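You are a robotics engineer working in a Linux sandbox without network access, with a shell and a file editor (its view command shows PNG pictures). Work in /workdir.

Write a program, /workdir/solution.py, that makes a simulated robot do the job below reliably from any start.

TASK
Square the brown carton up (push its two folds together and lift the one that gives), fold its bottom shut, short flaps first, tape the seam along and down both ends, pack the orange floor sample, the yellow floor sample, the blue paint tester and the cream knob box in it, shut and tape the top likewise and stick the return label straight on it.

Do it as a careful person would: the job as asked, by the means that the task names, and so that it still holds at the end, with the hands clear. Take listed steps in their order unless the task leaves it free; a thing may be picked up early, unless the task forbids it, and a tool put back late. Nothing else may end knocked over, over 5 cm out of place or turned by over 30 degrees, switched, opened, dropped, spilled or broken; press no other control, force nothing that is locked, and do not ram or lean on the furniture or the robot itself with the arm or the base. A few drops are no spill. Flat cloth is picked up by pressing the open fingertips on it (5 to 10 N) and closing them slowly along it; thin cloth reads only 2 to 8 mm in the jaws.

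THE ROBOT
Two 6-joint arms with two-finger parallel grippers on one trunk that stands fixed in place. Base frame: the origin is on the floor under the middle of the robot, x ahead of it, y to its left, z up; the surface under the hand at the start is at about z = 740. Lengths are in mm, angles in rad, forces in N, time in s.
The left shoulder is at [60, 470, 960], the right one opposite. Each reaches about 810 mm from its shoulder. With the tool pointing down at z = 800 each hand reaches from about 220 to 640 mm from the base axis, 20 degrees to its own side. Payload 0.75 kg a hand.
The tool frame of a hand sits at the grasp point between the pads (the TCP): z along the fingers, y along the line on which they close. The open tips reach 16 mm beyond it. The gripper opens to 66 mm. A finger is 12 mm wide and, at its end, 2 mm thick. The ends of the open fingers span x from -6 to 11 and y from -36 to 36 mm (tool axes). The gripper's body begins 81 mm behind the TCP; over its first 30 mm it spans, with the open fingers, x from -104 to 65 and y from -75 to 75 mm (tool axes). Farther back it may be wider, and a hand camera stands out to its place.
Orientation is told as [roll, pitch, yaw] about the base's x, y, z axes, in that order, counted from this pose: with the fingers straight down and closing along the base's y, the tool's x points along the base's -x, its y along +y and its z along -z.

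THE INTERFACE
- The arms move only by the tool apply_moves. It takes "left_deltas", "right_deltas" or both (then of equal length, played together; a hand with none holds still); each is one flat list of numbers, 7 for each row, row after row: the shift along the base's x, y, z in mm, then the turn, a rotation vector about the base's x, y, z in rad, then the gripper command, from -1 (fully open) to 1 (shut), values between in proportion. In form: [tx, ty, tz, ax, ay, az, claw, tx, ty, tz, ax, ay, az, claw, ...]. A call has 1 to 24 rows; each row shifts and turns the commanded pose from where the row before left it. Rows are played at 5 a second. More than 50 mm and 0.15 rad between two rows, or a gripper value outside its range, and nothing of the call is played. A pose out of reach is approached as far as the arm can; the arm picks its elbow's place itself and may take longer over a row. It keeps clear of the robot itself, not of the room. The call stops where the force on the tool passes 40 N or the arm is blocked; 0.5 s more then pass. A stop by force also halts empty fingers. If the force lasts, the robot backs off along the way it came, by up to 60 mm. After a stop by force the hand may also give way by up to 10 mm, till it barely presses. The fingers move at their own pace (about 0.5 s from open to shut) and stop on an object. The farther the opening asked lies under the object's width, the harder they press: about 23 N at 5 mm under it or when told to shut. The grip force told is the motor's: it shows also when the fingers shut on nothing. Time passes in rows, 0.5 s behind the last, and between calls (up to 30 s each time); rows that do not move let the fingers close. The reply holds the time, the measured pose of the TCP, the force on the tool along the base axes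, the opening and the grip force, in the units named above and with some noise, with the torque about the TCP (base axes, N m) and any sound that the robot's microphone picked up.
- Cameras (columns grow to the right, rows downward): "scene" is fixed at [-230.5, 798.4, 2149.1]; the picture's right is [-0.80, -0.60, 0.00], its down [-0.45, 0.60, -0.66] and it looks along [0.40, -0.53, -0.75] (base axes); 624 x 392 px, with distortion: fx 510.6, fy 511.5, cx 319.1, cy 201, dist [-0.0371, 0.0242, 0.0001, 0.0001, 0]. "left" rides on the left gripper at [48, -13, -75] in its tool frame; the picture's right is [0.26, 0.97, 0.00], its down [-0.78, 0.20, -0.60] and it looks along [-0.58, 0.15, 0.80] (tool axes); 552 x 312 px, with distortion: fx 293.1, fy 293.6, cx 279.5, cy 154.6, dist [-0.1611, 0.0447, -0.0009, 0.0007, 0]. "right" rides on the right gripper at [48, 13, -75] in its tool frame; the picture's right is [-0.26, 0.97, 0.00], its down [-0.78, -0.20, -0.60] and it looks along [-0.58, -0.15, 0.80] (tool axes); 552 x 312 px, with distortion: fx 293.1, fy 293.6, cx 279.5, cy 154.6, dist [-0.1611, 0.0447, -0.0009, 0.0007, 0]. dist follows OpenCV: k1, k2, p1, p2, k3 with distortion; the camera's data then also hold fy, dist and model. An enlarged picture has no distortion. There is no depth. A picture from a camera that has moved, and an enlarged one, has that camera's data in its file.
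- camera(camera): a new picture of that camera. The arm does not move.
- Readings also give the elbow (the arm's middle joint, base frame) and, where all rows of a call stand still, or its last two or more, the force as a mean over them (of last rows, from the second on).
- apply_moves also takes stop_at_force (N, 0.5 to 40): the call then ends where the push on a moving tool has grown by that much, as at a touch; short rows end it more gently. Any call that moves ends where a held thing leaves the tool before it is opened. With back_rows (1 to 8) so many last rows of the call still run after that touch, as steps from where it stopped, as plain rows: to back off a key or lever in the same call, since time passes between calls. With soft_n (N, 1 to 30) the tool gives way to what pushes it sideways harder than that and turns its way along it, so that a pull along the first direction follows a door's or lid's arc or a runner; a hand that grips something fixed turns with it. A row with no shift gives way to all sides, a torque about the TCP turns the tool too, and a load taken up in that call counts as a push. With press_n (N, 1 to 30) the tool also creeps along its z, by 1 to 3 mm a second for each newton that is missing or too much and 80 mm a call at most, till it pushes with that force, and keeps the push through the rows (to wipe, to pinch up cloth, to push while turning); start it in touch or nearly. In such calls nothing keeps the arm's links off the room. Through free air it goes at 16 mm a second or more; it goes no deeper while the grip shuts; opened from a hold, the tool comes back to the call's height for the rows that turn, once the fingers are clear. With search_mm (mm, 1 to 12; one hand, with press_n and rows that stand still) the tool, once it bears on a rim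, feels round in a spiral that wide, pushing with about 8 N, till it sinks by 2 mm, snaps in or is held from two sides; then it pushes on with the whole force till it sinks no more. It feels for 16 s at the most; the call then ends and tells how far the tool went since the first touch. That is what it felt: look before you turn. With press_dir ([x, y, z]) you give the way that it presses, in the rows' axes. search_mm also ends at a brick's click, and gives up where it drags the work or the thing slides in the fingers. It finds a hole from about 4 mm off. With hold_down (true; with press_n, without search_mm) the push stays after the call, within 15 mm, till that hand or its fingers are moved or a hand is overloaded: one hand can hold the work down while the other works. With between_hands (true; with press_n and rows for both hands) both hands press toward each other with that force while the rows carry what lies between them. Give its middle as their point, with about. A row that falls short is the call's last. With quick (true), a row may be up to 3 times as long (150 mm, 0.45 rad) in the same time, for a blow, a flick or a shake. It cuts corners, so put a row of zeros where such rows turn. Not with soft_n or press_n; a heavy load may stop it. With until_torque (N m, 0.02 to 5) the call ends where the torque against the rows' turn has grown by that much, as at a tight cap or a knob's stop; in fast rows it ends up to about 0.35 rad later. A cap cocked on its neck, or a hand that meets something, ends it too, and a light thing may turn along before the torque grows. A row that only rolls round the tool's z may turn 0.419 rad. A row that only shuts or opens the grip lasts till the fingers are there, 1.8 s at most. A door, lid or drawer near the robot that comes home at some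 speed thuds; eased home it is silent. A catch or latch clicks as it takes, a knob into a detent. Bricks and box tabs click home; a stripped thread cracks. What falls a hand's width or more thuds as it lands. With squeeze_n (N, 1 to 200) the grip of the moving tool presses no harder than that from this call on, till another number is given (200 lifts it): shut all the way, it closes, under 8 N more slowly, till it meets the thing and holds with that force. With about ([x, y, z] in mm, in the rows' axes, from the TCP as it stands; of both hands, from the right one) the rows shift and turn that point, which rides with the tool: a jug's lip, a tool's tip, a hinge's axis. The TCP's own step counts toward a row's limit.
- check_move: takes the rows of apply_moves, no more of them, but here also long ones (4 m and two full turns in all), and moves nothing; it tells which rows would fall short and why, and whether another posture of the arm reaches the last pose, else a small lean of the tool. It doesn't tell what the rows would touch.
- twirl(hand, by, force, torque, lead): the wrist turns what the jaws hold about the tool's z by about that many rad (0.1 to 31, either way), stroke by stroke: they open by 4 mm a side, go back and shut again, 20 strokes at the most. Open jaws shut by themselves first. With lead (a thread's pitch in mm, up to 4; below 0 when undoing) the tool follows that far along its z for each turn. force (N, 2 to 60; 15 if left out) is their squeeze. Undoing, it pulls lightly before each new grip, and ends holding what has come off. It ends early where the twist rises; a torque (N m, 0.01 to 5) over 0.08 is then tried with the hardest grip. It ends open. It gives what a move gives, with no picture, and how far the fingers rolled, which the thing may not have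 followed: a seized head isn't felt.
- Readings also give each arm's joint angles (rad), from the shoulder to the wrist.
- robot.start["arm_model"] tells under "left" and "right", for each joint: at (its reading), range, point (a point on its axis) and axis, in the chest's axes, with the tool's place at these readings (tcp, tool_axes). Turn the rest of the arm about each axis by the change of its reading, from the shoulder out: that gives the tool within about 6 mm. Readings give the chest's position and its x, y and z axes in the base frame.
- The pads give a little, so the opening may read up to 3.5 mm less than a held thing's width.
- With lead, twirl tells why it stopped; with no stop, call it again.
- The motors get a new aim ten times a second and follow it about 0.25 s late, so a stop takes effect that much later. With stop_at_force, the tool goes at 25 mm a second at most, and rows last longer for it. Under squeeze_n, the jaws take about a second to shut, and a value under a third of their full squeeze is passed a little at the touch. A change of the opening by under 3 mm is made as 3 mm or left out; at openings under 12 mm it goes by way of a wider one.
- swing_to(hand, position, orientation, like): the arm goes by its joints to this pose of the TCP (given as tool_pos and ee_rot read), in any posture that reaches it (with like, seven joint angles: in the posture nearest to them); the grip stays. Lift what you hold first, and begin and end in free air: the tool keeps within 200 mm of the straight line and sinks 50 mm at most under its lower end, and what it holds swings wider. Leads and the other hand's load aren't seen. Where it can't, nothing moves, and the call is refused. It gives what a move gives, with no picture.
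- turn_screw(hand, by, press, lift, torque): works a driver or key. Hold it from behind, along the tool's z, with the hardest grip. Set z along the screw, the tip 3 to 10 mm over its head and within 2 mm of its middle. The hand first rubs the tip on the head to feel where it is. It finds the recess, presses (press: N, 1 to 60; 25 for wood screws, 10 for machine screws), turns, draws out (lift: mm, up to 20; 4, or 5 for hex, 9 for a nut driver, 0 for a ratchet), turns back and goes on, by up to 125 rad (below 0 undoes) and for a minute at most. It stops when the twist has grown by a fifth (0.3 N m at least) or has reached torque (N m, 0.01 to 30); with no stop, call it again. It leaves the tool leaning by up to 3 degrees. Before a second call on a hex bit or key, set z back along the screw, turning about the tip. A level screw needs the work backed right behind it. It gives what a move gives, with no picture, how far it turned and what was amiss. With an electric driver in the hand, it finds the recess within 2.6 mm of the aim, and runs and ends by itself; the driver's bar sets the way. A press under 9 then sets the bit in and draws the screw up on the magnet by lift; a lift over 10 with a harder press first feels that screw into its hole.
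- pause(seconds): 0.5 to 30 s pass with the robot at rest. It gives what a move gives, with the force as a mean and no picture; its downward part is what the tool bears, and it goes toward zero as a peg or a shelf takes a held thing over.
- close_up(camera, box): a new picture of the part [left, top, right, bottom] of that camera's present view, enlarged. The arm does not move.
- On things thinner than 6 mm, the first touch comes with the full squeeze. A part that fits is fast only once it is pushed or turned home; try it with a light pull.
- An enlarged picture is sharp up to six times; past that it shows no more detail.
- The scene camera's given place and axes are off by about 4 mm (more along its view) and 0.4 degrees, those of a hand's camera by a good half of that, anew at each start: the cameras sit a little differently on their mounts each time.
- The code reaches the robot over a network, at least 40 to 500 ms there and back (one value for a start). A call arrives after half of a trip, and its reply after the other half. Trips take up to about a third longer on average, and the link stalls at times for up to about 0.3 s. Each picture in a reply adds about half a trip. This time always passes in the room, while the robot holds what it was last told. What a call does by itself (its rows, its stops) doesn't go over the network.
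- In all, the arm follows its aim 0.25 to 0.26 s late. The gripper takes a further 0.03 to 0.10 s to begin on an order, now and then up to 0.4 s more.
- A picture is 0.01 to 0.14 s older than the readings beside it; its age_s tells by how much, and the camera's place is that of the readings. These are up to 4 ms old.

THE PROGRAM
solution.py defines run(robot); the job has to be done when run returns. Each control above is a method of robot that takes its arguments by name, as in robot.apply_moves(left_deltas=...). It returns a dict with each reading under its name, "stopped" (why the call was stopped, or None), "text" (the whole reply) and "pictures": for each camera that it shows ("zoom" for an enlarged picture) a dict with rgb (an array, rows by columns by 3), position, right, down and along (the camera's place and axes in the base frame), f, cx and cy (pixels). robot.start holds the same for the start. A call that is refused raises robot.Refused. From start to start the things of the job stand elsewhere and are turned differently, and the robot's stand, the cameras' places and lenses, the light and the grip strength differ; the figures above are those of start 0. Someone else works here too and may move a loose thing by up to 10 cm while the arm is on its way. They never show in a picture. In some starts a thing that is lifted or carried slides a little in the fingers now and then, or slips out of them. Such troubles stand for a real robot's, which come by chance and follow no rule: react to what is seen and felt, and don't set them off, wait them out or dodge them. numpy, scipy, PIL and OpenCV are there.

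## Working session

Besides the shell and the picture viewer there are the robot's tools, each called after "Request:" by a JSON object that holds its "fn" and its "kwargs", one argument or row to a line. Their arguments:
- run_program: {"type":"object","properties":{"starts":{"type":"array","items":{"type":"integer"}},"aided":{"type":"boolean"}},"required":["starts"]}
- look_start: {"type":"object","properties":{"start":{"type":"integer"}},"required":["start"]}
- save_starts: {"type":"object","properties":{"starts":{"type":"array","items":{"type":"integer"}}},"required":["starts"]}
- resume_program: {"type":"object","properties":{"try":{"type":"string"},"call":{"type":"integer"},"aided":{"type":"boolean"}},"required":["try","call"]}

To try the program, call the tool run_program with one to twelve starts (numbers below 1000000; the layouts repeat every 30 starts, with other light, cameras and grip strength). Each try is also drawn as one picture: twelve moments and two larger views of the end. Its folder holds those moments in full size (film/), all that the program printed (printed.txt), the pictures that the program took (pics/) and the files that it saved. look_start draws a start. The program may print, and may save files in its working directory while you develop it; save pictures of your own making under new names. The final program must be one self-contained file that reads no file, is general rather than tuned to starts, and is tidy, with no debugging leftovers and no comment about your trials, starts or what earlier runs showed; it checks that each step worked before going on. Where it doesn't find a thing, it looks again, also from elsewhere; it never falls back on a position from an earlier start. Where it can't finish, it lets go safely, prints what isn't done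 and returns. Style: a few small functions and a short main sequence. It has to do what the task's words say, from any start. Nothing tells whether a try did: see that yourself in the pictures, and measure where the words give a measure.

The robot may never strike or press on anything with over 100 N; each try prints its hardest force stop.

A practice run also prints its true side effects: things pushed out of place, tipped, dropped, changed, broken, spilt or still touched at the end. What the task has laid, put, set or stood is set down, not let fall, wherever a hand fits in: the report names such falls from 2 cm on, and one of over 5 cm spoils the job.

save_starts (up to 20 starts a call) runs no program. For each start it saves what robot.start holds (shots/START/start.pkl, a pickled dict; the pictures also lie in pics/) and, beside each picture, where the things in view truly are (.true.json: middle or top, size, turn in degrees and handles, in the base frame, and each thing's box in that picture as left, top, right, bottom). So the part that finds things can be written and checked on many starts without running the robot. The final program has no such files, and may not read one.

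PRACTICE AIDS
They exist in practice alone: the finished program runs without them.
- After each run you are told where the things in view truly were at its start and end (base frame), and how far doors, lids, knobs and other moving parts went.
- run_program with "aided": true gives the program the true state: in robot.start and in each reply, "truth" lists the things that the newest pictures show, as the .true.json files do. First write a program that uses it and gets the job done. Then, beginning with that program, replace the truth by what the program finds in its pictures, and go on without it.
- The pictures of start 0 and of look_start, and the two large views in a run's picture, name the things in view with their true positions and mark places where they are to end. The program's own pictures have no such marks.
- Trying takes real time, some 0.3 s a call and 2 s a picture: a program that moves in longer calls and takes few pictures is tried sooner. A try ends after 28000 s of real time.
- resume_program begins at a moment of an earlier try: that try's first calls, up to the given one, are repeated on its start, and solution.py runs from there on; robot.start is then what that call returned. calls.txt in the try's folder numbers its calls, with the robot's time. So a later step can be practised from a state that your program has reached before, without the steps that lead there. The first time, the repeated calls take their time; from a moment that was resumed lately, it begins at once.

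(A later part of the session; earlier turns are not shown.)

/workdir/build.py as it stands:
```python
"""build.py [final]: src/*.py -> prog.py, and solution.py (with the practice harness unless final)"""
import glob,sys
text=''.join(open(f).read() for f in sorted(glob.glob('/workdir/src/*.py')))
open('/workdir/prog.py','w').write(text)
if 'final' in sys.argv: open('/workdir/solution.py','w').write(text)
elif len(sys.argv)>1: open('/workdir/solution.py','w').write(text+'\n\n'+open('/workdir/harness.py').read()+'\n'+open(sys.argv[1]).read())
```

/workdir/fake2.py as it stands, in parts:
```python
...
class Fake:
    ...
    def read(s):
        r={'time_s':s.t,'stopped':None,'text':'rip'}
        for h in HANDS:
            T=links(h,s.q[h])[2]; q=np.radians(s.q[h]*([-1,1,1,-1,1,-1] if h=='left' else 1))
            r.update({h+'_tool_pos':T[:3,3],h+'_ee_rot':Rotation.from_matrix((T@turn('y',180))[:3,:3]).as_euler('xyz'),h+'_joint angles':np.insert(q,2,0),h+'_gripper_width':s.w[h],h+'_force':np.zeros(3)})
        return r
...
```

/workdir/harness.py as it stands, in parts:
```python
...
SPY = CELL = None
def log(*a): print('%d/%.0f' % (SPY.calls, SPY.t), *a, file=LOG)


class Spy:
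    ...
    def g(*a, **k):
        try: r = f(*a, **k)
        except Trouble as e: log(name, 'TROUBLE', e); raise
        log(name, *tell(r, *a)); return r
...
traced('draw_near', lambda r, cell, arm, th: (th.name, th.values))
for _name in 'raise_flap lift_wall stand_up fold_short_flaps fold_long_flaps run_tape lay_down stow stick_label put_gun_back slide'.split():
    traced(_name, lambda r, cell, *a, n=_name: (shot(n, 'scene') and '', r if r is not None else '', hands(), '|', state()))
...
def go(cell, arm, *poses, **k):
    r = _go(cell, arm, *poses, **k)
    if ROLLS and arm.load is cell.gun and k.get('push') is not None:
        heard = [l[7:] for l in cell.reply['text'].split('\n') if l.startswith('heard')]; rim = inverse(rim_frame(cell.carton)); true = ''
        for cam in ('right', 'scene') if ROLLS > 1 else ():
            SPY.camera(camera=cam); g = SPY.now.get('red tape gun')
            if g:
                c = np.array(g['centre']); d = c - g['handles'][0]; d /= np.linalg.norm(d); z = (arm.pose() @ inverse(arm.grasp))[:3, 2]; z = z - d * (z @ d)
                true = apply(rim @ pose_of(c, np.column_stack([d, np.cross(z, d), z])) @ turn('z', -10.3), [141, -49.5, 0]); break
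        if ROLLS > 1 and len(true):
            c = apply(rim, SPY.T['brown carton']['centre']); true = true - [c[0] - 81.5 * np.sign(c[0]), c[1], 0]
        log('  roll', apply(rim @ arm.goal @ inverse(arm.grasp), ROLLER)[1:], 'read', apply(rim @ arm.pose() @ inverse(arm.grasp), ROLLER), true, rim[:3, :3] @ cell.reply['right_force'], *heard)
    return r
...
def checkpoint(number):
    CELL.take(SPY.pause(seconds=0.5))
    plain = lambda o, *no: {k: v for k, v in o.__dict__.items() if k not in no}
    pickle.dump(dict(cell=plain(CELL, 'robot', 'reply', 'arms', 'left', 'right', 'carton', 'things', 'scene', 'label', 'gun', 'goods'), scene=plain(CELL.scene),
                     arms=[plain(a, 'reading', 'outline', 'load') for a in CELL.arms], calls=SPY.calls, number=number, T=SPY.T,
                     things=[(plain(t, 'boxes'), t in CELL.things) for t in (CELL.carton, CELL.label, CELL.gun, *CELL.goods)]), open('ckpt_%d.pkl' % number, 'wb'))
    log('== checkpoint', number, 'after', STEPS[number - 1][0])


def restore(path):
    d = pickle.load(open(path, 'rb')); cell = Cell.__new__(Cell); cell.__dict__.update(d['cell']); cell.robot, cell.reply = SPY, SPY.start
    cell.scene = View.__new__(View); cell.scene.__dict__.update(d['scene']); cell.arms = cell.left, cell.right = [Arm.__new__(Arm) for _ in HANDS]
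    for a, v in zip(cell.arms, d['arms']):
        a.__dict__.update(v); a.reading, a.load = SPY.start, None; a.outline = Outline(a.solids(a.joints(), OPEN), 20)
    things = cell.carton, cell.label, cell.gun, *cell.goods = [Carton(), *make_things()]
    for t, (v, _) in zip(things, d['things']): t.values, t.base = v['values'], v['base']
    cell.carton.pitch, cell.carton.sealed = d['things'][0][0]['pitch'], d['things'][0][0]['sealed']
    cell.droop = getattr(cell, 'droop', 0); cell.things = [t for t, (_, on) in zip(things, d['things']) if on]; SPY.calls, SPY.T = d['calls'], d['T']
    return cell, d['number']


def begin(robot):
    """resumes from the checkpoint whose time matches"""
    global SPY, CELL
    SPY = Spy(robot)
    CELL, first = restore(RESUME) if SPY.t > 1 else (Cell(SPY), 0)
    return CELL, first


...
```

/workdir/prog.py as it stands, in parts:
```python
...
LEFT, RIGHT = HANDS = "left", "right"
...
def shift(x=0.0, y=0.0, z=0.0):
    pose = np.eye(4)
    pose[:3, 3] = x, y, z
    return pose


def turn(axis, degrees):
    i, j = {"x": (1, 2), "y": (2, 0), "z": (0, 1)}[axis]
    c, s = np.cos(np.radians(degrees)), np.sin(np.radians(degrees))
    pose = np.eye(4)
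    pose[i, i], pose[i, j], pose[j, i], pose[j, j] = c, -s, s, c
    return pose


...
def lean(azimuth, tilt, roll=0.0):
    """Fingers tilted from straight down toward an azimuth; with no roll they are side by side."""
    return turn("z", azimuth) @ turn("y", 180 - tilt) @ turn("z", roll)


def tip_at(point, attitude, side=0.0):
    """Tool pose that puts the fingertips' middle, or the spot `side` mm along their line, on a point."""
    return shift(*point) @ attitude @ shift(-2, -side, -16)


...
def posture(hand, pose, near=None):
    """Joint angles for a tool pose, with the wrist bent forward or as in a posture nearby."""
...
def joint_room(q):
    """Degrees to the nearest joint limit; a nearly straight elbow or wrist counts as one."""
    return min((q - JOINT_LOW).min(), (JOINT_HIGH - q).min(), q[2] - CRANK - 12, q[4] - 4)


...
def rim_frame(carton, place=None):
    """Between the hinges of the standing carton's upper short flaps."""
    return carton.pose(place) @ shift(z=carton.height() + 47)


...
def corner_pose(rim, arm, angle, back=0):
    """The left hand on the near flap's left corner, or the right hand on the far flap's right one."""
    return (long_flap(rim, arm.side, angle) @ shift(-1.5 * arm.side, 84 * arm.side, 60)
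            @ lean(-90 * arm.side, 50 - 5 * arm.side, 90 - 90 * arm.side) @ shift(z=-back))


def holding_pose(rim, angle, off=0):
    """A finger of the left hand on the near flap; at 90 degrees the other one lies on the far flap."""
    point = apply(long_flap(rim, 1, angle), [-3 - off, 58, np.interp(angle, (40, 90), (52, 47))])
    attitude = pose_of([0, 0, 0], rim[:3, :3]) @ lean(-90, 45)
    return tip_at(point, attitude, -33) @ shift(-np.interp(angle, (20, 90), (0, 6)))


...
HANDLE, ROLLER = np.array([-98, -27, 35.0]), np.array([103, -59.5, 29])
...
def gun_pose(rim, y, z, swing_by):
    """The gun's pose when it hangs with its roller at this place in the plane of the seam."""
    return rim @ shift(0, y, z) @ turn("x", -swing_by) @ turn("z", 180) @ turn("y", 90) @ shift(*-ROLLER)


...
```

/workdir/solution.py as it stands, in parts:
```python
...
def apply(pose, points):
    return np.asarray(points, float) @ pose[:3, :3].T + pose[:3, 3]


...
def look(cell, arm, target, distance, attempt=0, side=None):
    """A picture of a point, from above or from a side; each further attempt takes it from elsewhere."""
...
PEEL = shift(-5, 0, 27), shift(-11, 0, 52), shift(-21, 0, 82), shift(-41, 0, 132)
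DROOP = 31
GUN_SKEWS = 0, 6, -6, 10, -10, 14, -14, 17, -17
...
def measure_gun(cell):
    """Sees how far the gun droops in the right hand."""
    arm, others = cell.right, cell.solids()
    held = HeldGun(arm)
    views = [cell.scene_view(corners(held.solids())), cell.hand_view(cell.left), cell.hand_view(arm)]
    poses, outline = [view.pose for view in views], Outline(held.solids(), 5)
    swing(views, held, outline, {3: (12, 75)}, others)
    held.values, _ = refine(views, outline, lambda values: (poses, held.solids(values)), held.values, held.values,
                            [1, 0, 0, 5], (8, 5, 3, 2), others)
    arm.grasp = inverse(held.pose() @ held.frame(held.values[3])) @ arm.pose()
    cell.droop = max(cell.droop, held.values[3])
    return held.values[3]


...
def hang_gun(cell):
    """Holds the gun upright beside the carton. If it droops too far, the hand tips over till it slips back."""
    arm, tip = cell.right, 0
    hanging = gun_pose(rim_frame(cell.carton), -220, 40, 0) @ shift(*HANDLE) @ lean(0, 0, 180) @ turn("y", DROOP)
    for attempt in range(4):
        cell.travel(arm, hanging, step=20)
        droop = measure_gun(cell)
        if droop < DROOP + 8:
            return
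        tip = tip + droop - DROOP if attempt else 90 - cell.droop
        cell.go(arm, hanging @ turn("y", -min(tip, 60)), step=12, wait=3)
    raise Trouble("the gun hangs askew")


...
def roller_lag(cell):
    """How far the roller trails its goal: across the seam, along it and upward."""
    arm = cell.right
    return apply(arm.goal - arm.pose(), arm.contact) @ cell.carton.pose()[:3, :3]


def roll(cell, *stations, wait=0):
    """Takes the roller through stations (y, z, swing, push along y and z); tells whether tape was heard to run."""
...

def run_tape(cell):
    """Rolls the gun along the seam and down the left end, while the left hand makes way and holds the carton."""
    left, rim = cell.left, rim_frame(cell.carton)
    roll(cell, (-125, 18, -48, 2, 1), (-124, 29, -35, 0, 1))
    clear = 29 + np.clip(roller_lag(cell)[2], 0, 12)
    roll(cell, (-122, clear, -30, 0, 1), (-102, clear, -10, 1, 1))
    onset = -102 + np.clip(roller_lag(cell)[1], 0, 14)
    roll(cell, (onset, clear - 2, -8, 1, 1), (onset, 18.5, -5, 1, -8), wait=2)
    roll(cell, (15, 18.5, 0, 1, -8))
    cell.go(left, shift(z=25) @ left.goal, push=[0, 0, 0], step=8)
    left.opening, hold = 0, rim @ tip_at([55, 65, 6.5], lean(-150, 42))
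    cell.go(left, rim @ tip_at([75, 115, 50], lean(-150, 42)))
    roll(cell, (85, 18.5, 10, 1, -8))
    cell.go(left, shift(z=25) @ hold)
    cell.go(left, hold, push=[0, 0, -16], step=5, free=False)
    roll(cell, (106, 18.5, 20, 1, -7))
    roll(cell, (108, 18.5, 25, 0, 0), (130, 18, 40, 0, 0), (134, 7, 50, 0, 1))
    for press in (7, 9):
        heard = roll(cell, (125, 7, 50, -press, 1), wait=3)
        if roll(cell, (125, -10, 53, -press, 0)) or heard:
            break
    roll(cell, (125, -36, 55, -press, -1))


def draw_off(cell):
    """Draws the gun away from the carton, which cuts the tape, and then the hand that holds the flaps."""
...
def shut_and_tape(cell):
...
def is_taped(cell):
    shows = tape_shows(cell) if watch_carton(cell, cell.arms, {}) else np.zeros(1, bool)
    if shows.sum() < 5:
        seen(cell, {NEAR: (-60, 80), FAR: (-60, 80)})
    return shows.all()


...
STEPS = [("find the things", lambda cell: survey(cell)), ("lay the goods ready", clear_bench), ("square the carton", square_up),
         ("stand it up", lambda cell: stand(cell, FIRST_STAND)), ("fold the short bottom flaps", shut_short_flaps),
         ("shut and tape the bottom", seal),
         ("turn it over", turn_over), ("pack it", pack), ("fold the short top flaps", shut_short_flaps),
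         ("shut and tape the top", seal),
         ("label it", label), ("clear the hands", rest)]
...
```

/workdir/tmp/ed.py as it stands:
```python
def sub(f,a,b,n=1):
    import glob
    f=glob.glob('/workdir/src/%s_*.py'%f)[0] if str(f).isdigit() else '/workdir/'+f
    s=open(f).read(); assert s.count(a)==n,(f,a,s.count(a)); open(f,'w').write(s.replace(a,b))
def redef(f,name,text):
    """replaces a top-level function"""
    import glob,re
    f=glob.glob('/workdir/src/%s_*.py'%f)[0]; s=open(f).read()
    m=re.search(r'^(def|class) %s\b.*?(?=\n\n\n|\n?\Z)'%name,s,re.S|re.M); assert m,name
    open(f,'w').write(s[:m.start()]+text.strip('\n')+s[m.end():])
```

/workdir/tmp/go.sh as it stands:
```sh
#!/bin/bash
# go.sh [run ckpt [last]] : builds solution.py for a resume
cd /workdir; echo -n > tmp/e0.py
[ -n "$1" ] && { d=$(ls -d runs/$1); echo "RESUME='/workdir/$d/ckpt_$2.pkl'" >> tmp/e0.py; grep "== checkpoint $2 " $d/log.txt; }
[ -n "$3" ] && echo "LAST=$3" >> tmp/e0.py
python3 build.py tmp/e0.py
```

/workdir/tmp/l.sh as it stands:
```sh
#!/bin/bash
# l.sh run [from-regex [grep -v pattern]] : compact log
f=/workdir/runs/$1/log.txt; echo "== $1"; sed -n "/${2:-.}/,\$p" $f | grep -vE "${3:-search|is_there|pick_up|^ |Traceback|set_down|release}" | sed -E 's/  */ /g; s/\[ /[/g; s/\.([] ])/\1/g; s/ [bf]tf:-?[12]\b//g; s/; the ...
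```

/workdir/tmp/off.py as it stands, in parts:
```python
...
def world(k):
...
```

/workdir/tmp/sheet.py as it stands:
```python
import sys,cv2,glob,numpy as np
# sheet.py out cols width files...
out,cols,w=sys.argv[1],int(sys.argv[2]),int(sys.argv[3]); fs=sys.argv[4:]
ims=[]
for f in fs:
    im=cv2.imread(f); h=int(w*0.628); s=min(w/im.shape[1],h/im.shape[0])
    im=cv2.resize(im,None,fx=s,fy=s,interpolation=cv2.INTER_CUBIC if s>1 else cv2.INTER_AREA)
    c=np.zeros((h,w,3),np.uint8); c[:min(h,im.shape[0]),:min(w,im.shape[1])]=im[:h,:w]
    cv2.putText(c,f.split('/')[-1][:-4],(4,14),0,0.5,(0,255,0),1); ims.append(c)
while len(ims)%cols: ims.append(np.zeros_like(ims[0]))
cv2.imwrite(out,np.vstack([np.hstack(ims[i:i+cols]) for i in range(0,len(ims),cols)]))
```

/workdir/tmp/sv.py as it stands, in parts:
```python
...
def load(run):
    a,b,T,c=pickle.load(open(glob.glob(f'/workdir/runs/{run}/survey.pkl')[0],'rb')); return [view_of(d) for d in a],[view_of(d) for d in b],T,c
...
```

```bash
cd /workdir; cat tmp/ed.py; cd tmp; cat > e.py <<'E'
from ed import *
s=open('/workdir/harness.py').read()
s=s.replace("calls=SPY.calls, number=number, T=SPY.T,","calls=SPY.calls, number=number, T=SPY.T, loads=[a.load and a.load.name for a in CELL.arms],")
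s=s.replace("open('ckpt_%d.pkl' % number, 'wb'))\n    log('== checkpoint', number, 'after', STEPS[number - 1][0])","open('ckpt_%s.pkl' % number, 'wb'))\n    log('== checkpoint', number, 'after', STEPS[number - 1][0] if isinstance(number, int) else '')")
s=s.replace("    return cell, d['number']\n","    for a, name in zip(cell.arms, d.get('loads', ())): a.load = next((t for t in things if t.name == name), None)\n    return cell, d['number']\n")
s=s.replace("def begin(robot):","def snap_before(name):\n    f = globals()[name]\n    def g(*a, **k):\n        checkpoint(name + str(SPY.calls)); return f(*a, **k)\n    g.__name__ = name; globals()[name] = g\n\n\ndef begin(robot):")
s=s.replace("fold_long_flaps run_tape lay_down","fold_long_flaps end_tape lay_down")
open('/workdir/harness.py','w').write(s)
sub(8,'''    """Rolls the gun along the seam and down the left end, while the left hand makes way and holds the carton."""''','''    """Rolls the gun along the seam, while the left hand makes way and then holds the carton again."""''')
sub(8,'''    roll(cell, (108, 18.5, 25, 0, 0), (130, 18, 40, 0, 0), (134, 7, 50, 0, 1))
    for press in (7, 9):
        heard = roll(cell, (125, 7, 50, -press, 1), wait=3)
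        if roll(cell, (125, -10, 53, -press, 0)) or heard:
            break
    roll(cell, (125, -36, 55, -press, -1))
''','''

def end_tape(cell):
    """Takes the roller round the left corner and down that end."""
    roll(cell, (108, 18.5, 25, 0, 0), (130, 19, 45, 0, 0), (135, 6, 62, 0, 0))
    level = -np.clip(roller_lag(cell)[2], 0, 12)
    roll(cell, (135, level, 68, 0, 0))
    roll(cell, (125, level, 68, -6, 0), wait=2)
    for z in (-12, -20, -28, -36, -44):
        roll(cell, (125, z, 68, -6, 0))
''')
sub(9,"        run_tape(cell)\n","        run_tape(cell)\n        end_tape(cell)\n")
E
python3 e.py; cd ..; tmp/go.sh 084_start14 5 6; cat >> solution.py <<'E'
snap_before('end_tape')
_e=end_tape
def end_tape(cell):
    global ROLLS
    ROLLS=2; _e(cell); ROLLS=1
def seal(cell):
    shut_and_tape(cell); is_taped(cell)
STEPS[5]=('seal',seal)
E
grep -n "^2[0-9][0-9] \|pause" runs/084_start14/calls.txt | grep pause | head
```

```text
def sub(f,a,b,n=1):
    import glob
    f=glob.glob('/workdir/src/%s_*.py'%f)[0] if str(f).isdigit() else '/workdir/'+f
    s=open(f).read(); assert s.count(a)==n,(f,a,s.count(a)); open(f,'w').write(s.replace(a,b))
def redef(f,name,text):
    """replaces a top-level function"""
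    import glob,re
    f=glob.glob('/workdir/src/%s_*.py'%f)[0]; s=open(f).read()
    m=re.search(r'^(def|class) %s\b.*?(?=\n\n\n|\n?\Z)'%name,s,re.S|re.M); assert m,name
    open(f,'w').write(s[:m.start()]+text.strip('\n')+s[m.end():])
202/547 == checkpoint 5 after fold the short bottom flaps
51:51 172.6 s pause
100:100 266.5 s pause
159:159 423.2 s pause
170:170 458.2 s pause
189:189 510.4 s pause
202:202 547.0 s pause
```

Request:
{"fn": "resume_program", "kwargs": {
  "try": "084_start14",
  "call": 202,
  "aided": true
}}

```text
start 14: the program ran to its end; ended at 750 s after 85 calls; force stops 2, the hardest at 40 N; side effects: tape gun is still touched; picture: runs/085_start14/film.png
truly, at the start (base frame, mm): brown carton middle [478.0, 70.0, 742.0], turned -90.0 degrees; orange floor sample middle [380.0, 326.0, 750.0], turned -67.0 degrees; brown carton inside top [433.0, 70.0, 823.0], turned -90.0 degrees; yellow floor sample middle [466.0, 275.0, 750.0], turned -92.0 degrees; blue paint tester middle [548.0, 285.0, 760.0], turned -141.0 degrees; cream knob box middle [728.0, 265.0, 759.0], turned -72.0 degrees; return label middle [698.0, -200.0, 815.0], turned -90.0 degrees; brown carton left bottom flap middle [391.0, 100.0, 748.0], turned to 0.0 degrees (shut 90.0, open 0.0); brown carton left wall middle [478.0, 100.0, 748.0], turned to 2.0 degrees (shut 90.0, open 0.0); brown carton front bottom flap middle [387.0, 70.0, 742.0], turned to 0.0 degrees (shut 90.0, open 0.0); brown carton back bottom flap middle [387.0, -90.0, 751.0], turned to 0.0 degrees (shut 90.0, open 0.0); brown carton right bottom flap middle [391.0, -120.0, 745.0], turned to -0.0 degrees (shut 90.0, open 0.0); brown carton left top flap middle [565.0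, 100.0, 748.0], turned to 0.0 degrees (shut 90.0, open 0.0); brown carton front top flap middle [569.0, 70.0, 742.0], turned to 0.0 degrees (shut 90.0, open 0.0); brown carton back wall middle [478.0, -90.0, 751.0], turned to 178.0 degrees (shut 90.0, open 0.0); brown carton right wall middle [478.0, -120.0, 745.0], turned to 2.0 degrees (shut 90.0, open 0.0)
truly, at the end (base frame, mm): brown carton middle [336.0, -136.0, 871.0], turned -44.0 degrees; orange floor sample middle [363.0, 371.0, 750.0], turned 1.0 degrees; brown carton inside top [392.0, -77.0, 916.0], turned -44.0 degrees; yellow floor sample middle [466.0, 275.0, 750.0], turned -92.0 degrees; blue paint tester middle [465.0, 373.0, 760.0], turned -143.0 degrees; cream knob box middle [604.0, 281.0, 759.0], turned -59.0 degrees; return label middle [698.0, -200.0, 815.0], turned -90.0 degrees; red tape gun middle [234.0, 65.0, 820.0], turned -75.0 degrees; brown carton left wall middle [311.0, 1.0, 871.0], turned to 90.5 degrees (shut 90.0, open 0.0); brown carton left bottom flap middle [340.0, -27.0, 912.0], turned to 99.4 degrees (shut 90.0, open 0.0); brown carton back bottom flap middle [420.0, -47.0, 922.0], turned to 90.8 degrees (shut 90.0, open 0.0); brown carton back wall middle [448.0, -17.0, 871.0], turned to 89.5 degrees (shut 90.0, open 0.0); brown carton front bottom flap middle [364.0, -107.0, 922.0], turned to 90.6 degrees (shut 90.0, open 0.0); brown carton front top flap middle [336.0, -137.0, 780.0], turned to -0.4 degrees (shut 90.0, open 0.0); brown carton right bottom flap middle [443.0, -127.0, 913.0], turned to 96.8 degrees (shut 90.0, open 0.0); brown carton right wall middle [473.0, -154.0, 871.0], turned to 90.5 degrees (shut 90.0, open 0.0)
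truly, parts that move: brown carton left bottom flap turns from 90 (shut) to 0 (open) degrees: 0 at the start, -12.6 to 166.9 on the way, 99.4 at the end; brown carton left wall turns from 90 (shut) to 0 (open) degrees: 2 at the start, 2 to 135 on the way, 90.5 at the end; brown carton front bottom flap turns from 90 (shut) to 0 (open) degrees: 0 at the start, -0.7 to 90.7 on the way, 90.6 at the end; brown carton back bottom flap turns from 90 (shut) to 0 (open) degrees: 0 at the start, -79.3 to 90.8 on the way, 90.8 at the end; brown carton right bottom flap turns from 90 (shut) to 0 (open) degrees: -0 at the start, -7.9 to 167.1 on the way, 96.8 at the end; brown carton left top flap turns from 90 (shut) to 0 (open) degrees: 0 at the start, 0 to 1.5 on the way, 1.5 at the end; brown carton front top flap turns from 90 (shut) to 0 (open) degrees: 0 at the start, -1 to 1.2 on the way, -0.4 at the end; brown carton back wall turns from 90 (shut) to 0 (open) degrees: 178 at the start, 45 to 178 on the way, 89.5 at the end
STOP in seal a move was stopped (stopped in row 5 (right hand): the force on the tool passed its limit at 40 N (the readings are from after the stop); the commanded pose is now the measured one)
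```

```bash
cd /workdir; W=150 tmp/l.sh 085_start14 'fold_long' 'search|is_there|pick_up|^ |Traceback|set_down|release|let_go' | tail -32; tail -8 runs/085_start14/trace.txt | cut -c1-170
```

```text
== 085_start14
224/597 fold_long_flaps l err[-3 1 -0] w65 r err[-3 3 -6] w28 | [328 -132 871] -47.0/90 bbf:91 fbf:90 lbf:96 lw:91 rbf:96
228/607 watch_carton fit 0.90 [386 -77 42 92 90 95 90 96] | [328 -132 871] -47.0/90 bbf:91 fbf:91 lbf:97 lw:91 rbf:96
246/640 measure_gun droop 51 grip 25.7 21.7 true 50
251/653 measure_gun droop 48 grip 26.5 21.7 true 51
256/663 measure_gun droop 34 grip 25.9 21.7 true 36
259/673 roll [-125 -32] read [0 -121 -37] [6 -10 -6] rip
260/675 roll [-125 -10] read [-1 -117 -18] [1 -6 -10]
261/678 roll [-125 14] read [1 -117 7] [1 -5 -8] rip
262/681 roll [-124 29] read [1 -121 25] [3 -2 -6]
263/686 roll [-102 33] read [1 -93 33] [8 -4 -2]
264/689 roll [-102 19] read [0 -100 23] [4 -3 10] rip
265/695 roll [15 19] read [0 13 23] [-3 -3 6] rip, rip, rip
268/705 roll [85 19] read [-3 98 23] [-4 -2 8] rip, rip, rip
271/712 roll [106 19] read [-3 103 21] [-4 -5 6]
272/713 == checkpoint end_tape271 after 
275/722 roll [135 6] read [-1 140 6] [-0 130 3] [-2 -2 -4] rip
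276/725 ~ right hand OOR (row 5: the arm is stretched; short by 13.0 mm and 0.017 rad) ['roll:1481', 'play:649']
277/725 roll [135 -0] read [-1 135 26] [0 127 21] [-0 -3 -3]
277/725 end_tape TROUBLE the roller left its track
278/728 !! stopped in row 5 (right hand): the force on the tool passed its limit at 40 N ; the commanded pose is now the me ['draw_off:1535', 'play:64
278/728 ~ heard: snap ['draw_off:1535', 'play:649']
278/728 STOP in seal Trouble('a move was stopped (stopped in row 5 (right hand): the force on the tool passed its limit at 40 N )') 
282/735 put_gun_back TROUBLE the right hand has no free way
287/750 !! stopped in row 4 (right hand): the force on the tool passed its limit at 40 N ; the commanded pose is now the me ['travel:712', 'play:649']
280 ['let_go:1626'] l err[ 15. -13.  31.] w0.0 F[ 3. -2. -3.] q[-41.  32.  71. -46.  60.  86.] | [ 330. -131.  871.] -45.0/90 bbf:91 btf:1 fbf:91 ftf:-1 lbf:100 ltf:1 lw:
281 ['let_go:1627', 'grip:678'] l err[ 16. -14.  33.] w20.0 F[ 1. -0. -3.] q[-41.  32.  71. -46.  59.  86.] | [ 330. -131.  871.] -45.0/90 bbf:91 btf:1 fbf:91 ftf:-1 lbf:
282 ['let_go:1629'] l err[ 17. -16.  41.] w20.0 F[ 0.  0. -2.] q[-41.  30.  63. -42.  66.  78.] | [ 330. -131.  871.] -45.0/90 bbf:91 btf:1 fbf:91 ftf:-1 lbf:100 ltf:1 lw
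283 ['let_go:1624'] r err[0. 0. 0.] w22.2 F[ 2. -5. -4.] q[ 97.  66.  32. -75.  85.  26.] | [ 330. -131.  871.] -45.0/90 bbf:91 btf:1 fbf:91 ftf:-1 lbf:100 ltf:1 lw:90 rb
284 ['let_go:1626'] r err[-0.  1. 11.] w22.2 F[  2. -10.  -4.] q[ 97.  66.  30. -75.  85.  26.] | [ 330. -131.  871.] -45.0/90 bbf:91 btf:1 fbf:91 ftf:-1 lbf:100 ltf:1 lw
285 ['let_go:1627', 'grip:678'] r err[2. 0. 5.] w44.0 F[ 0. -0. -0.] q[ 97.  66.  31. -74.  85.  28.] | [ 330. -131.  871.] -45.0/90 bbf:91 btf:1 fbf:91 ftf:-1 lbf:100 lt
286 ['let_go:1633', 'travel:712'] l err[-1.  1.  4.] w20.0 F[ 4. -2.  2.] q[-23. -34. 119.   9.  77. -23.] | [ 330. -131.  871.] -45.0/90 bbf:91 btf:1 fbf:91 lbf:100 ltf:
287 ['let_go:1633', 'travel:712'] r err[0. 0. 0.] w43.7 F[ 1. -9. -2.] q[ 93.  66.  36. -71.  84.  28.] | [ 336. -136.  871.] -44.0/90 bbf:91 btf:1 fbf:91 lbf:99 ltf:2 lw
```

```bash
cd /workdir; cat tmp/t27.py; cat tmp/t13.py | head -60
```

```text
from off import *
g=shift(*HANDLE)@lean(0,0,180)@turn('y',36); g[:3,3]=-105,-27,32
def score(cell,p,sealed):
    c=cell.carton; c.pitch=90; c.sealed=sealed; c.values=np.array([*p,90,90,90,90,90.]); rim=rim_frame(c); R,L=cell.right,cell.left
    d=np.linalg.norm(apply(gun_pose(rim,134,7,50)@g,[0,0,-WRIST])-shoulder(RIGHT))
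    grasp=shift(*HANDLE)@lean(0,0,180); pick=-99
    for s in GUN_SKEWS:
        a=pose_of(grasp[:3,3],turn('z',s)[:3,:3]@grasp[:3,:3]); pick=max(pick,cell.room(R,[cell.gun.pose()@a,above(cell.gun.pose()@a)],[cell.gun],38))
    R.load,R.grasp=cell.gun,g; R.opening=22
    start=cell.room(R,[gun_pose(rim,-143,-32,-52)@g,gun_pose(rim,-160,-10,-45)@g],[c]); R.load=None
    jr=min(joint_room(posture(a.hand,P)) for a,P in ((L,corner_pose(rim,L,66)),(L,corner_pose(rim,L,34,60)),(R,corner_pose(rim,R,40)),(R,corner_pose(rim,R,70)),(L,holding_pose(rim,10,6)),(L,holding_pose(rim,90)),(L,rim@tip_at([55,65,6.5],lean(-150,42)))))
    return d,pick,start,jr
if __name__=='__main__':
  for k in map(int,sys.argv[1:]):
    r,cell=world(k); print(k,cell.gun.values.round(),cell.label.values.round())
    for p in (391,-82,37),(391,-82,43),(391,-94,40),(391,-65,46),(391,-50,50),(410,-50,52),(375,-82,43),(410,-65,48):
        print('  ',p,*['d%.0f pick%.0f start%.0f jr%.0f |'%score(cell,p,s) for s in (False,True)])
from off import *
prog.watch_carton=lambda *a,**k: True
prog.is_there=lambda *a,**k: 1
def mg(cell):
    cell.n=getattr(cell,'n',0)+1; d=(50,50,31)[(cell.n-1)%3]; cell.right.grasp=shift(*HANDLE)@lean(0,0,180)@turn('y',d); cell.droop=50; return d
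prog.measure_gun=mg; prog.check_pinch=lambda *a: 0
Cell.hand_view=lambda *a: None; Cell.scene_view=lambda *a: None
Arm.width=lambda s: breadth(s.load) if s.load else s.reading[s.hand+'_gripper_width'] if s.opening else s.fake
Arm.fake=0
pu=prog.pick_up
def pick(cell,arm,thing,*a):
    arm.fake=breadth(thing); cell.but=[cell.carton,thing]; pu(cell,arm,thing,*a); arm.fake=0
prog.pick_up=pick
def lg(cell): print('  let_go',sys.exc_info()[1]); raise SystemError
prog.let_go=lg
import time
prog.roller_lag=lambda cell: np.zeros(3)
ps=prog.press_shut
def press(cell,*a):
    try: ps(cell,*a)
    except Trouble as e:
        if 'did not shut' not in str(e): raise
    cell.carton.values[:3]+=5,0,-3.5
prog.press_shut=press
for k in [int(a) for a in sys.argv[1:]] or range(30):
    r,cell=world(k); c=cell.carton; out=''; rest(cell); cell.worst={}; t0=time.time()
    def S(tag,f,*a):
        global out
        f(cell,*a); out+=report(cell,tag,6)
    try:
        S('clear',clear_bench); cell.but=[c]; rest(cell); p=roomiest(cell,FLAT_PLACES,(262,380),6); out+=' '+str(p)
        S('slide',slide,p); S('hook',raise_flap,2); c.values[FAR]=-38; S('lift',lift_wall); rest(cell); S('up',stand_up,FIRST_STAND); S('short',fold_short_flaps); S('long',fold_long_flaps,roomiest(cell,TAPING_STANDS-[0,0,6*c.sealed],(166,226),20))
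        S('take',take_gun); S('start',start_tape); S('tape',run_tape); S('off',draw_off); S('put',put_gun_back); rest(cell); S('lay',lay_down,LYING); rest(cell); S('up2',stand_up,PACKING_STAND); rest(cell)
        for t in cell.goods: S('stow',stow,t)
        S('short2',fold_short_flaps); S('long2',fold_long_flaps,roomiest(cell,TAPING_STANDS-[0,0,6*c.sealed],(166,226),20)); S('take',take_gun); S('start',start_tape); S('tape',run_tape); S('off',draw_off); S('put',put_gun_back); rest(cell); S('slide2',slide,(400,10,15)); rest(cell); cell.but=[cell.label]; S('label',stick_label)
    except (Trouble,SystemError) as e:
        import traceback; out+=' [%s %s]'%(e,[f.name for f in traceback.extract_tb(sys.exc_info()[2])][2:])
    print(k,out,r.n,round(r.t),'%.0fs'%(time.time()-t0),flush=True)
```

```bash
cd /workdir; python3 build.py; cat > tmp/t30.py <<'E'
from off import *
r,cell=world(1); c=cell.carton; R,L=cell.right,cell.left
for sealed in False,True:
 for p in (388,-78,42),(388,-78,46),(388,-78,50),(388,-78,54),(388,-62,50),(390,-50,53):
  c.pitch=90; c.sealed=sealed; c.values=np.array([*p,90,90,90,90,90.]); rim=rim_frame(c); out=[]
  for droop in 15,24,33:
    g=shift(*HANDLE)@lean(0,0,180)@turn('y',droop)
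    out.append(' '.join('%3.0f'%joint_room(posture(RIGHT,gun_pose(rim,*st)@g)) for st in ((-143,-32,-52),(135,-40,55),(135,-40,62),(135,-40,70))))
  jr=[joint_room(posture(a.hand,P)) for a,P in ((L,corner_pose(rim,L,66)),(L,corner_pose(rim,L,34,60)),(R,corner_pose(rim,R,40)),(R,corner_pose(rim,R,70)),(L,holding_pose(rim,10,6)),(L,holding_pose(rim,90)),(L,rim@tip_at([55,65,6.5],lean(-150,42))))]
  print(sealed,p,' | '.join(out),np.round(jr))
 for D in 24,15:
  h=gun_pose(rim,-220,40,0)@shift(*HANDLE)@lean(0,0,180)@turn('y',D); q=posture(RIGHT,h)
  for t in 0,20,40,50,60,70:
    q=posture(RIGHT,h@turn('y',-t),q); print('   ',D,t,q.round(),end='')
  print()
E
cd tmp; python3 t30.py
```

```text
False (388, -78, 42)  37  28  23  17 |  36  24  18  12 |  33  18  11   3 [38. 15. 27. 28. 29. 19. 32.]
False (388, -78, 46)  33  32  28  22 |  31  29  24  18 |  28  25  19  12 [35. 11. 24. 26. 33. 22. 34.]
False (388, -78, 50)  29  37  32  27 |  26  34  29  23 |  22  30  25  18 [31.  8. 20. 23. 37. 26. 37.]
False (388, -78, 54)  24  41  36  31 |  21  39  34  28 |  16  35  30  24 [27.  8. 16. 20. 37. 30. 39.]
False (388, -62, 50)  29  34  29  24 |  26  31  26  20 |  22  27  21  14 [33.  7. 19. 22. 35. 24. 39.]
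False (390, -50, 53)  25  35  31  26 |  22  33  28  22 |  17  29  23  17 [31.  6. 13. 18. 37. 26. 41.]
    24 0 [ 16.  15.  74.  53.  44. -61.]    24 20 [  14.   14.   89.   99.   39. -105.]    24 40 [  15.   19.   95.  133.   55. -136.]    24 50 [  16.   23.   95.  143.   65. -144.]    24 60 [  17.   28.   93.  151.   75. -149.]    24 70 [  19.   34.   89.  157.   84. -152.]
    15 0 [ 15.  13.  82.  73.  39. -80.]    15 20 [  14.   15.   93.  117.   45. -122.]    15 40 [  16.   23.   95.  142.   64. -143.]    15 50 [  17.   28.   93.  150.   74. -148.]    15 60 [  19.   33.   89.  156.   83. -151.]    15 70 [  21.   39.   83.  162.   91. -153.]
True (388, -78, 42)  27  21  15   9 |  27  18  11   4 |  25  13   6  -4 [28. 11. 20. 18. 19. 10. 26.]
True (388, -78, 46)  24  25  19  13 |  23  22  16  10 |  21  19  12   4 [29.  6. 17. 16. 23. 14. 28.]
True (388, -78, 50)  20  28  23  17 |  18  27  21  14 |  16  24  18  10 [27.  1. 14. 13. 28. 18. 30.]
True (388, -78, 54)  16  32  27  21 |  14  31  25  19 |  10  28  22  15 [18. -6. 10. 11. 32. 23. 32.]
True (388, -62, 50)  20  26  21  15 |  18  24  18  12 |  16  21  15   7 [28.  2. 12. 13. 26. 17. 31.]
True (390, -50, 53)  16  27  22  16 |  14  25  20  13 |  11  22  16   9 [22.  1.  8.  9. 28. 19. 34.]
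    24 0 [ 16.  16.  87.  67.  37. -80.]    24 20 [  14.   18.   97.  114.   43. -124.]    24 40 [  15.   26.  100.  138.   63. -146.]    24 50 [  16.   31.   99.  146.   74. -151.]    24 60 [  17.   37.   95.  152.   84. -154.]    24 70 [  19.   43.   89.  157.   93. -155.]
    15 0 [  15.   17.   92.   90.   37. -102.]    15 20 [  14.   21.  100.  127.   51. -137.]    15 40 [  16.   31.   99.  145.   73. -151.]    15 50 [  17.   36.   95.  151.   83. -154.]    15 60 [  19.   42.   90.  157.   92. -155.]    15 70 [  21.   48.   83.  162.  100. -156.]
```

```bash
cd /workdir; ls runs/085_start14/ runs/085_start14/film; cat tmp/v.sh; sed -n '/^27[5-9]/p' runs/085_start14/trace.txt | cut -c1-150
```

```text
runs/085_start14/:
224_fold_long_flaps_scene.jpg
228_Carton.pkl
279_stop_scene.jpg
calls.txt
ckpt_end_tape271.pkl
film
film.png
log.txt
pics
printed.txt
solution.py
trace.txt

runs/085_start14/film:
00_0s.png
01_31s.png
02_69s.png
03_93s.png
04_123s.png
05_173s.png
06_241s.png
07_304s.png
08_377s.png
09_476s.png
10_653s.png
11_750s.png
#!/bin/bash
# v.sh run cols width pattern...  -> tmp/a.png
d=$(ls -d /workdir/runs/$1*); c=$2; w=$3; shift 3; f=""
for p in "$@"; do f="$f $(ls $d/$p)"; done
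python3 /workdir/tmp/sheet.py /workdir/tmp/a.png $c $w $f
276 ['end_tape:1524', 'roll:1481'] r err[-0. -5. 33.] w21.7 F[ 2. -2. -3.] q[ 98.  64.  13. -77.  90.   8.] | [ 321. -128.  873.] -47.0/89 bbf:91 btf:
278 ['shut_and_tape:1715', 'draw_off:1535'] r err[0. 0. 0.] w22.2 F[ 2. -9. -3.] q[ 97.  66.  32. -74.  85.  23.] | [ 324. -129.  873.] -46.0/89 bbf:9
```

```bash
cd /workdir; python3 tmp/sheet.py tmp/a.png 2 620 runs/085_start14/279_stop_scene.jpg runs/085_start14/film/11_750s.png
```

```text
(no output)
```

View /workdir/tmp/a.png

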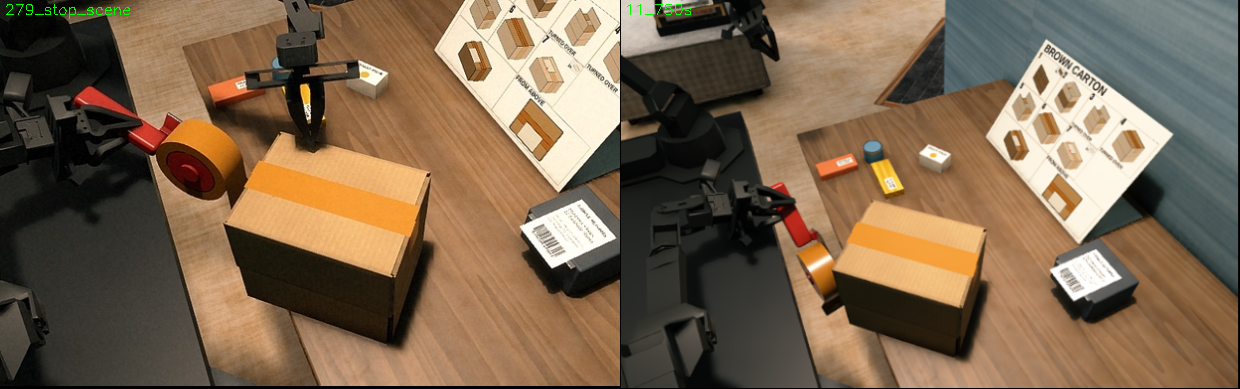

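```bash
cd /workdir/tmp; cat > e.py <<'E'
from ed import *
sub(8,"DROOP = 31","DROOP = 24")
sub(8,"{3: (12, 75)}","{3: (5, 75)}")
sub(8,"min(tip, 60)","min(tip, 68)")
sub(8,"DROOP + 8:","DROOP + 7:")
redef(8,'end_tape','''
def end_tape(cell):
    """Takes the roller round the left corner and down that end, with the gun as level as the arm's reach allows."""
    arm, rim = cell.right, rim_frame(cell.carton)
    level = max((70, 66, 62, 58, 54), key=lambda by: min(joint_room(posture(RIGHT, gun_pose(rim, 135, -40, by) @ arm.grasp)), 10))
    log('level',level)
    roll(cell, (108, 18.5, 25, 0, 0), (130, 19, 45, 0, 0), (135, 6, level, 0, 0))
    below = -np.clip(roller_lag(cell)[2], 0, 12)
    roll(cell, (135, below, level, 0, 0))
    roll(cell, (125, below, level, -6, 0), wait=2)
    for z in (-12, -20, -28, -36, -44):
        roll(cell, (125, z, level, -6, 0))
''')
E
python3 e.py; cd ..; tmp/go.sh 084_start14 5 6; cat > tmp/x1.py <<'E'
snap_before('end_tape')
_e=end_tape
def end_tape(cell):
    global ROLLS
    ROLLS=2; _e(cell); ROLLS=1
def seal(cell):
    shut_and_tape(cell); is_taped(cell)
STEPS[5]=('seal',seal)
E
cat tmp/x1.py >> solution.py
```

```text
202/547 == checkpoint 5 after fold the short bottom flaps
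```

Request:
{"fn": "resume_program", "kwargs": {
  "try": "084_start14",
  "call": 202,
  "aided": true
}}

```text
start 14: the program ran to its end; ended at 860 s after 123 calls; force stops 0; side effects: none; picture: runs/086_start14/film.png
truly, at the start (base frame, mm): brown carton middle [478.0, 70.0, 742.0], turned -90.0 degrees; orange floor sample middle [380.0, 326.0, 750.0], turned -67.0 degrees; brown carton inside top [433.0, 70.0, 823.0], turned -90.0 degrees; yellow floor sample middle [466.0, 275.0, 750.0], turned -92.0 degrees; blue paint tester middle [548.0, 285.0, 760.0], turned -141.0 degrees; cream knob box middle [728.0, 265.0, 759.0], turned -72.0 degrees; return label middle [698.0, -200.0, 815.0], turned -90.0 degrees; brown carton left bottom flap middle [391.0, 100.0, 748.0], turned to 0.0 degrees (shut 90.0, open 0.0); brown carton left wall middle [478.0, 100.0, 748.0], turned to 2.0 degrees (shut 90.0, open 0.0); brown carton front bottom flap middle [387.0, 70.0, 742.0], turned to 0.0 degrees (shut 90.0, open 0.0); brown carton back bottom flap middle [387.0, -90.0, 751.0], turned to 0.0 degrees (shut 90.0, open 0.0); brown carton right bottom flap middle [391.0, -120.0, 745.0], turned to -0.0 degrees (shut 90.0, open 0.0); brown carton left top flap middle [565.0, 100.0, 748.0], turned to 0.0 degrees (shut 90.0, open 0.0); brown carton front top flap middle [569.0, 70.0, 742.0], turned to 0.0 degrees (shut 90.0, open 0.0); brown carton back wall middle [478.0, -90.0, 751.0], turned to 178.0 degrees (shut 90.0, open 0.0); brown carton right wall middle [478.0, -120.0, 745.0], turned to 2.0 degrees (shut 90.0, open 0.0)
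truly, at the end (base frame, mm): brown carton middle [333.0, -132.0, 871.0], turned -46.0 degrees; orange floor sample middle [363.0, 371.0, 750.0], turned 1.0 degrees; brown carton inside top [392.0, -75.0, 916.0], turned -46.0 degrees; yellow floor sample middle [466.0, 275.0, 750.0], turned -92.0 degrees; blue paint tester middle [465.0, 373.0, 760.0], turned -143.0 degrees; cream knob box middle [604.0, 281.0, 759.0], turned -59.0 degrees; return label middle [698.0, -200.0, 815.0], turned -90.0 degrees; brown carton right wall middle [469.0, -154.0, 871.0], turned to 91.0 degrees (shut 90.0, open 0.0); brown carton left bottom flap middle [341.0, -22.0, 912.0], turned to 98.3 degrees (shut 90.0, open 0.0); brown carton right bottom flap middle [440.0, -125.0, 914.0], turned to 95.4 degrees (shut 90.0, open 0.0); brown carton left wall middle [313.0, 7.0, 871.0], turned to 91.0 degrees (shut 90.0, open 0.0); brown carton front bottom flap middle [362.0, -103.0, 922.0], turned to 90.4 degrees (shut 90.0, open 0.0); brown carton back bottom flap middle [419.0, -44.0, 922.0], turned to 90.6 degrees (shut 90.0, open 0.0); red tape gun middle [503.0, -334.0, 769.0], turned -1.0 degrees; brown carton right top flap middle [468.0, -154.0, 784.0], turned to 0.2 degrees (shut 90.0, open 0.0); brown carton back wall middle [448.0, -15.0, 871.0], turned to 89.0 degrees (shut 90.0, open 0.0)
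truly, parts that move: brown carton left bottom flap turns from 90 (shut) to 0 (open) degrees: 0 at the start, 0 to 98.6 on the way, 98.3 at the end; brown carton left wall turns from 90 (shut) to 0 (open) degrees: 2 at the start, 2 to 91.5 on the way, 91 at the end; brown carton front bottom flap turns from 90 (shut) to 0 (open) degrees: 0 at the start, 0 to 90.6 on the way, 90.4 at the end; brown carton back bottom flap turns from 90 (shut) to 0 (open) degrees: 0 at the start, -36.7 to 90.7 on the way, 90.6 at the end; brown carton right bottom flap turns from 90 (shut) to 0 (open) degrees: -0 at the start, -0 to 95.9 on the way, 95.4 at the end; brown carton left top flap turns from 90 (shut) to 0 (open) degrees: 0 at the start, 0 to 0 on the way, 0 at the end; brown carton front top flap turns from 90 (shut) to 0 (open) degrees: 0 at the start, -0.8 to 1.2 on the way, 0.5 at the end; brown carton back wall turns from 90 (shut) to 0 (open) degrees: 178 at the start, 88.5 to 178 on the way, 89 at the end
done
```

```bash
cd /workdir; W=150 tmp/l.sh 086_start14 'fold_long' 'search|is_there|pick_up|^ |Traceback|set_down|release|let_go' | tail -36
```

```text
== 086_start14
224/597 fold_long_flaps l err[-2 1 -0] w65 r err[-4 3 -7] w28 | [328 -132 871] -47.0/90 bbf:90 fbf:90 lbf:96 lw:91 rbf:96
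228/607 watch_carton fit 0.87 [387 -76 42 92 90 95 90 96] | [328 -131 871] -47.0/90 bbf:91 fbf:90 lbf:96 lw:91 rbf:96
246/640 measure_gun droop 53 grip 26.3 21.7 true 52
251/652 measure_gun droop 51 grip 25.9 21.7 true 52
256/662 measure_gun droop 27 grip 25.5 21.7 true 29
260/673 roll [-125 -32] read [-1 -119 -40] [4 -9 -7] rip
261/675 roll [-125 -10] read [-3 -116 -21] [2 -5 -10]
262/677 roll [-125 14] read [-3 -114 3] [3 -6 -9] rip
263/681 roll [-124 29] read [-1 -119 25] [4 -4 -6]
264/686 roll [-102 33] read [0 -90 30] [8 -3 -3]
265/689 roll [-102 19] read [-2 -97 23] [1 -2 8] rip
266/695 roll [15 19] read [1 19 23] [-3 -2 8] rip, rip, rip
269/705 roll [85 19] read [-2 98 23] [-3 -1 9] rip, rip, rip
272/712 roll [106 19] read [-3 106 21] [-4 -4 7]
273/714 == checkpoint end_tape272 after 
273/714 level 66
276/723 roll [135 6] read [-2 141 5] [-0 131 3] [-6 -10 -5]
278/725 roll [135 -1] read [-2 141 -1] [2 131 -4] [1 2 -2]
280/728 roll [125 -1] read [1 119 -8] [-8 128 -39] [9 17 -5] snap, rip
282/730 roll [125 -12] read [1 118 -15] [-11 130 -49] [3 9 -2]
284/733 roll [125 -20] read [1 117 -21] [-12 129 -53] [1 6 -3]
286/735 roll [125 -28] read [-0 117 -26] [-12 130 -59] [-1 5 -1]
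288/737 roll [125 -36] read [0 117 -33] [-12 128 -65] [-0 5 -2]
290/739 roll [125 -44] read [0 116 -42] [-11 129 -75] [0 5 -1]
291/739 end_tape l err[5 0 6] w0 r err[8 -1 -2] w24 | [321 -128 873] -46.0/89 bbf:91 fbf:90 lbf:99 lw:91 rbf:96
293/751 ~ heard: snap ['draw_off:1538', 'play:649']
293/751 roll [185 50] read [-4 185 38] [7 6 -3] snap
305/789 put_gun_back l err[-3 4 9] w0 r err[-1 -2 7] w52 | [333 -132 871] -46.0/90 bbf:91 fbf:90 lbf:98 lw:91 rbf:95
310/807 watch_carton fit 0.90 [390 -76 43 92 90 95 90 96] | [333 -132 871] -46.0/90 bbf:91 fbf:90 lbf:98 lw:91 rbf:95
324/857 tape_shows #############...
325/860 == checkpoint 6 after seal
```

```bash
cd /workdir/tmp; cat > e.py <<'E'
from ed import *
redef(8,'end_tape','''
def end_tape(cell):
    """Takes the roller round the left corner and down that end, with the gun as level as the arm's reach allows."""
    arm, rim = cell.right, rim_frame(cell.carton)
    level = max((62, 58, 54), key=lambda by: min(joint_room(posture(RIGHT, gun_pose(rim, 135, -40, by) @ arm.grasp)), 10))
    roll(cell, (124, 18.5, 32, 0, -6))
    roll(cell, (134, 17, 45, 0, 0), (137, 6, level, 0, 0))
    below, width = -np.clip(roller_lag(cell)[2], 0, 12), arm.width()
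    roll(cell, (137, below, level, 0, 0))
    for y in range(131, 100, -4):
        if roll(cell, (y, below, level, 0, 0)) or arm.width() > width + 1:
            break
    for k in 1,2,3,4:
        roll(cell, (y - 1.5 * k, -10*k, level, 0, 0))
''')
s=open('/workdir/harness.py').read()
s=s.replace("rim[:3, :3] @ cell.reply['right_force'], *heard)","np.array(cell.reply['right_force']) @ rim[:3, :3].T, 'w%.1f' % arm.width(), *heard)")
open('/workdir/harness.py','w').write(s)
E
python3 e.py; cd ..; cat > tmp/x2.py <<'E'
def run(robot):
    global ROLLS
    cell, _ = begin(robot); ROLLS = 2
    try: end_tape(cell)
    finally: ROLLS = 1; draw_off(cell)
    v = look(cell, cell.left, apply(rim_frame(cell.carton), [0, 80, 0]), 270, 0, rim_frame(cell.carton)[:3, :3] @ [0, 0.7, 0.7])
    cv2.imwrite('end.jpg', v.rgb[:, :, ::-1])
E
tmp/go.sh 086_start14 end_tape272; cat tmp/x2.py >> solution.py; grep " pause" runs/086_start14/calls.txt | tail -3
```

```text
273/714 == checkpoint end_tape272 after 
202 547.0 s pause
273 713.9 s pause
325 859.6 s pause
```

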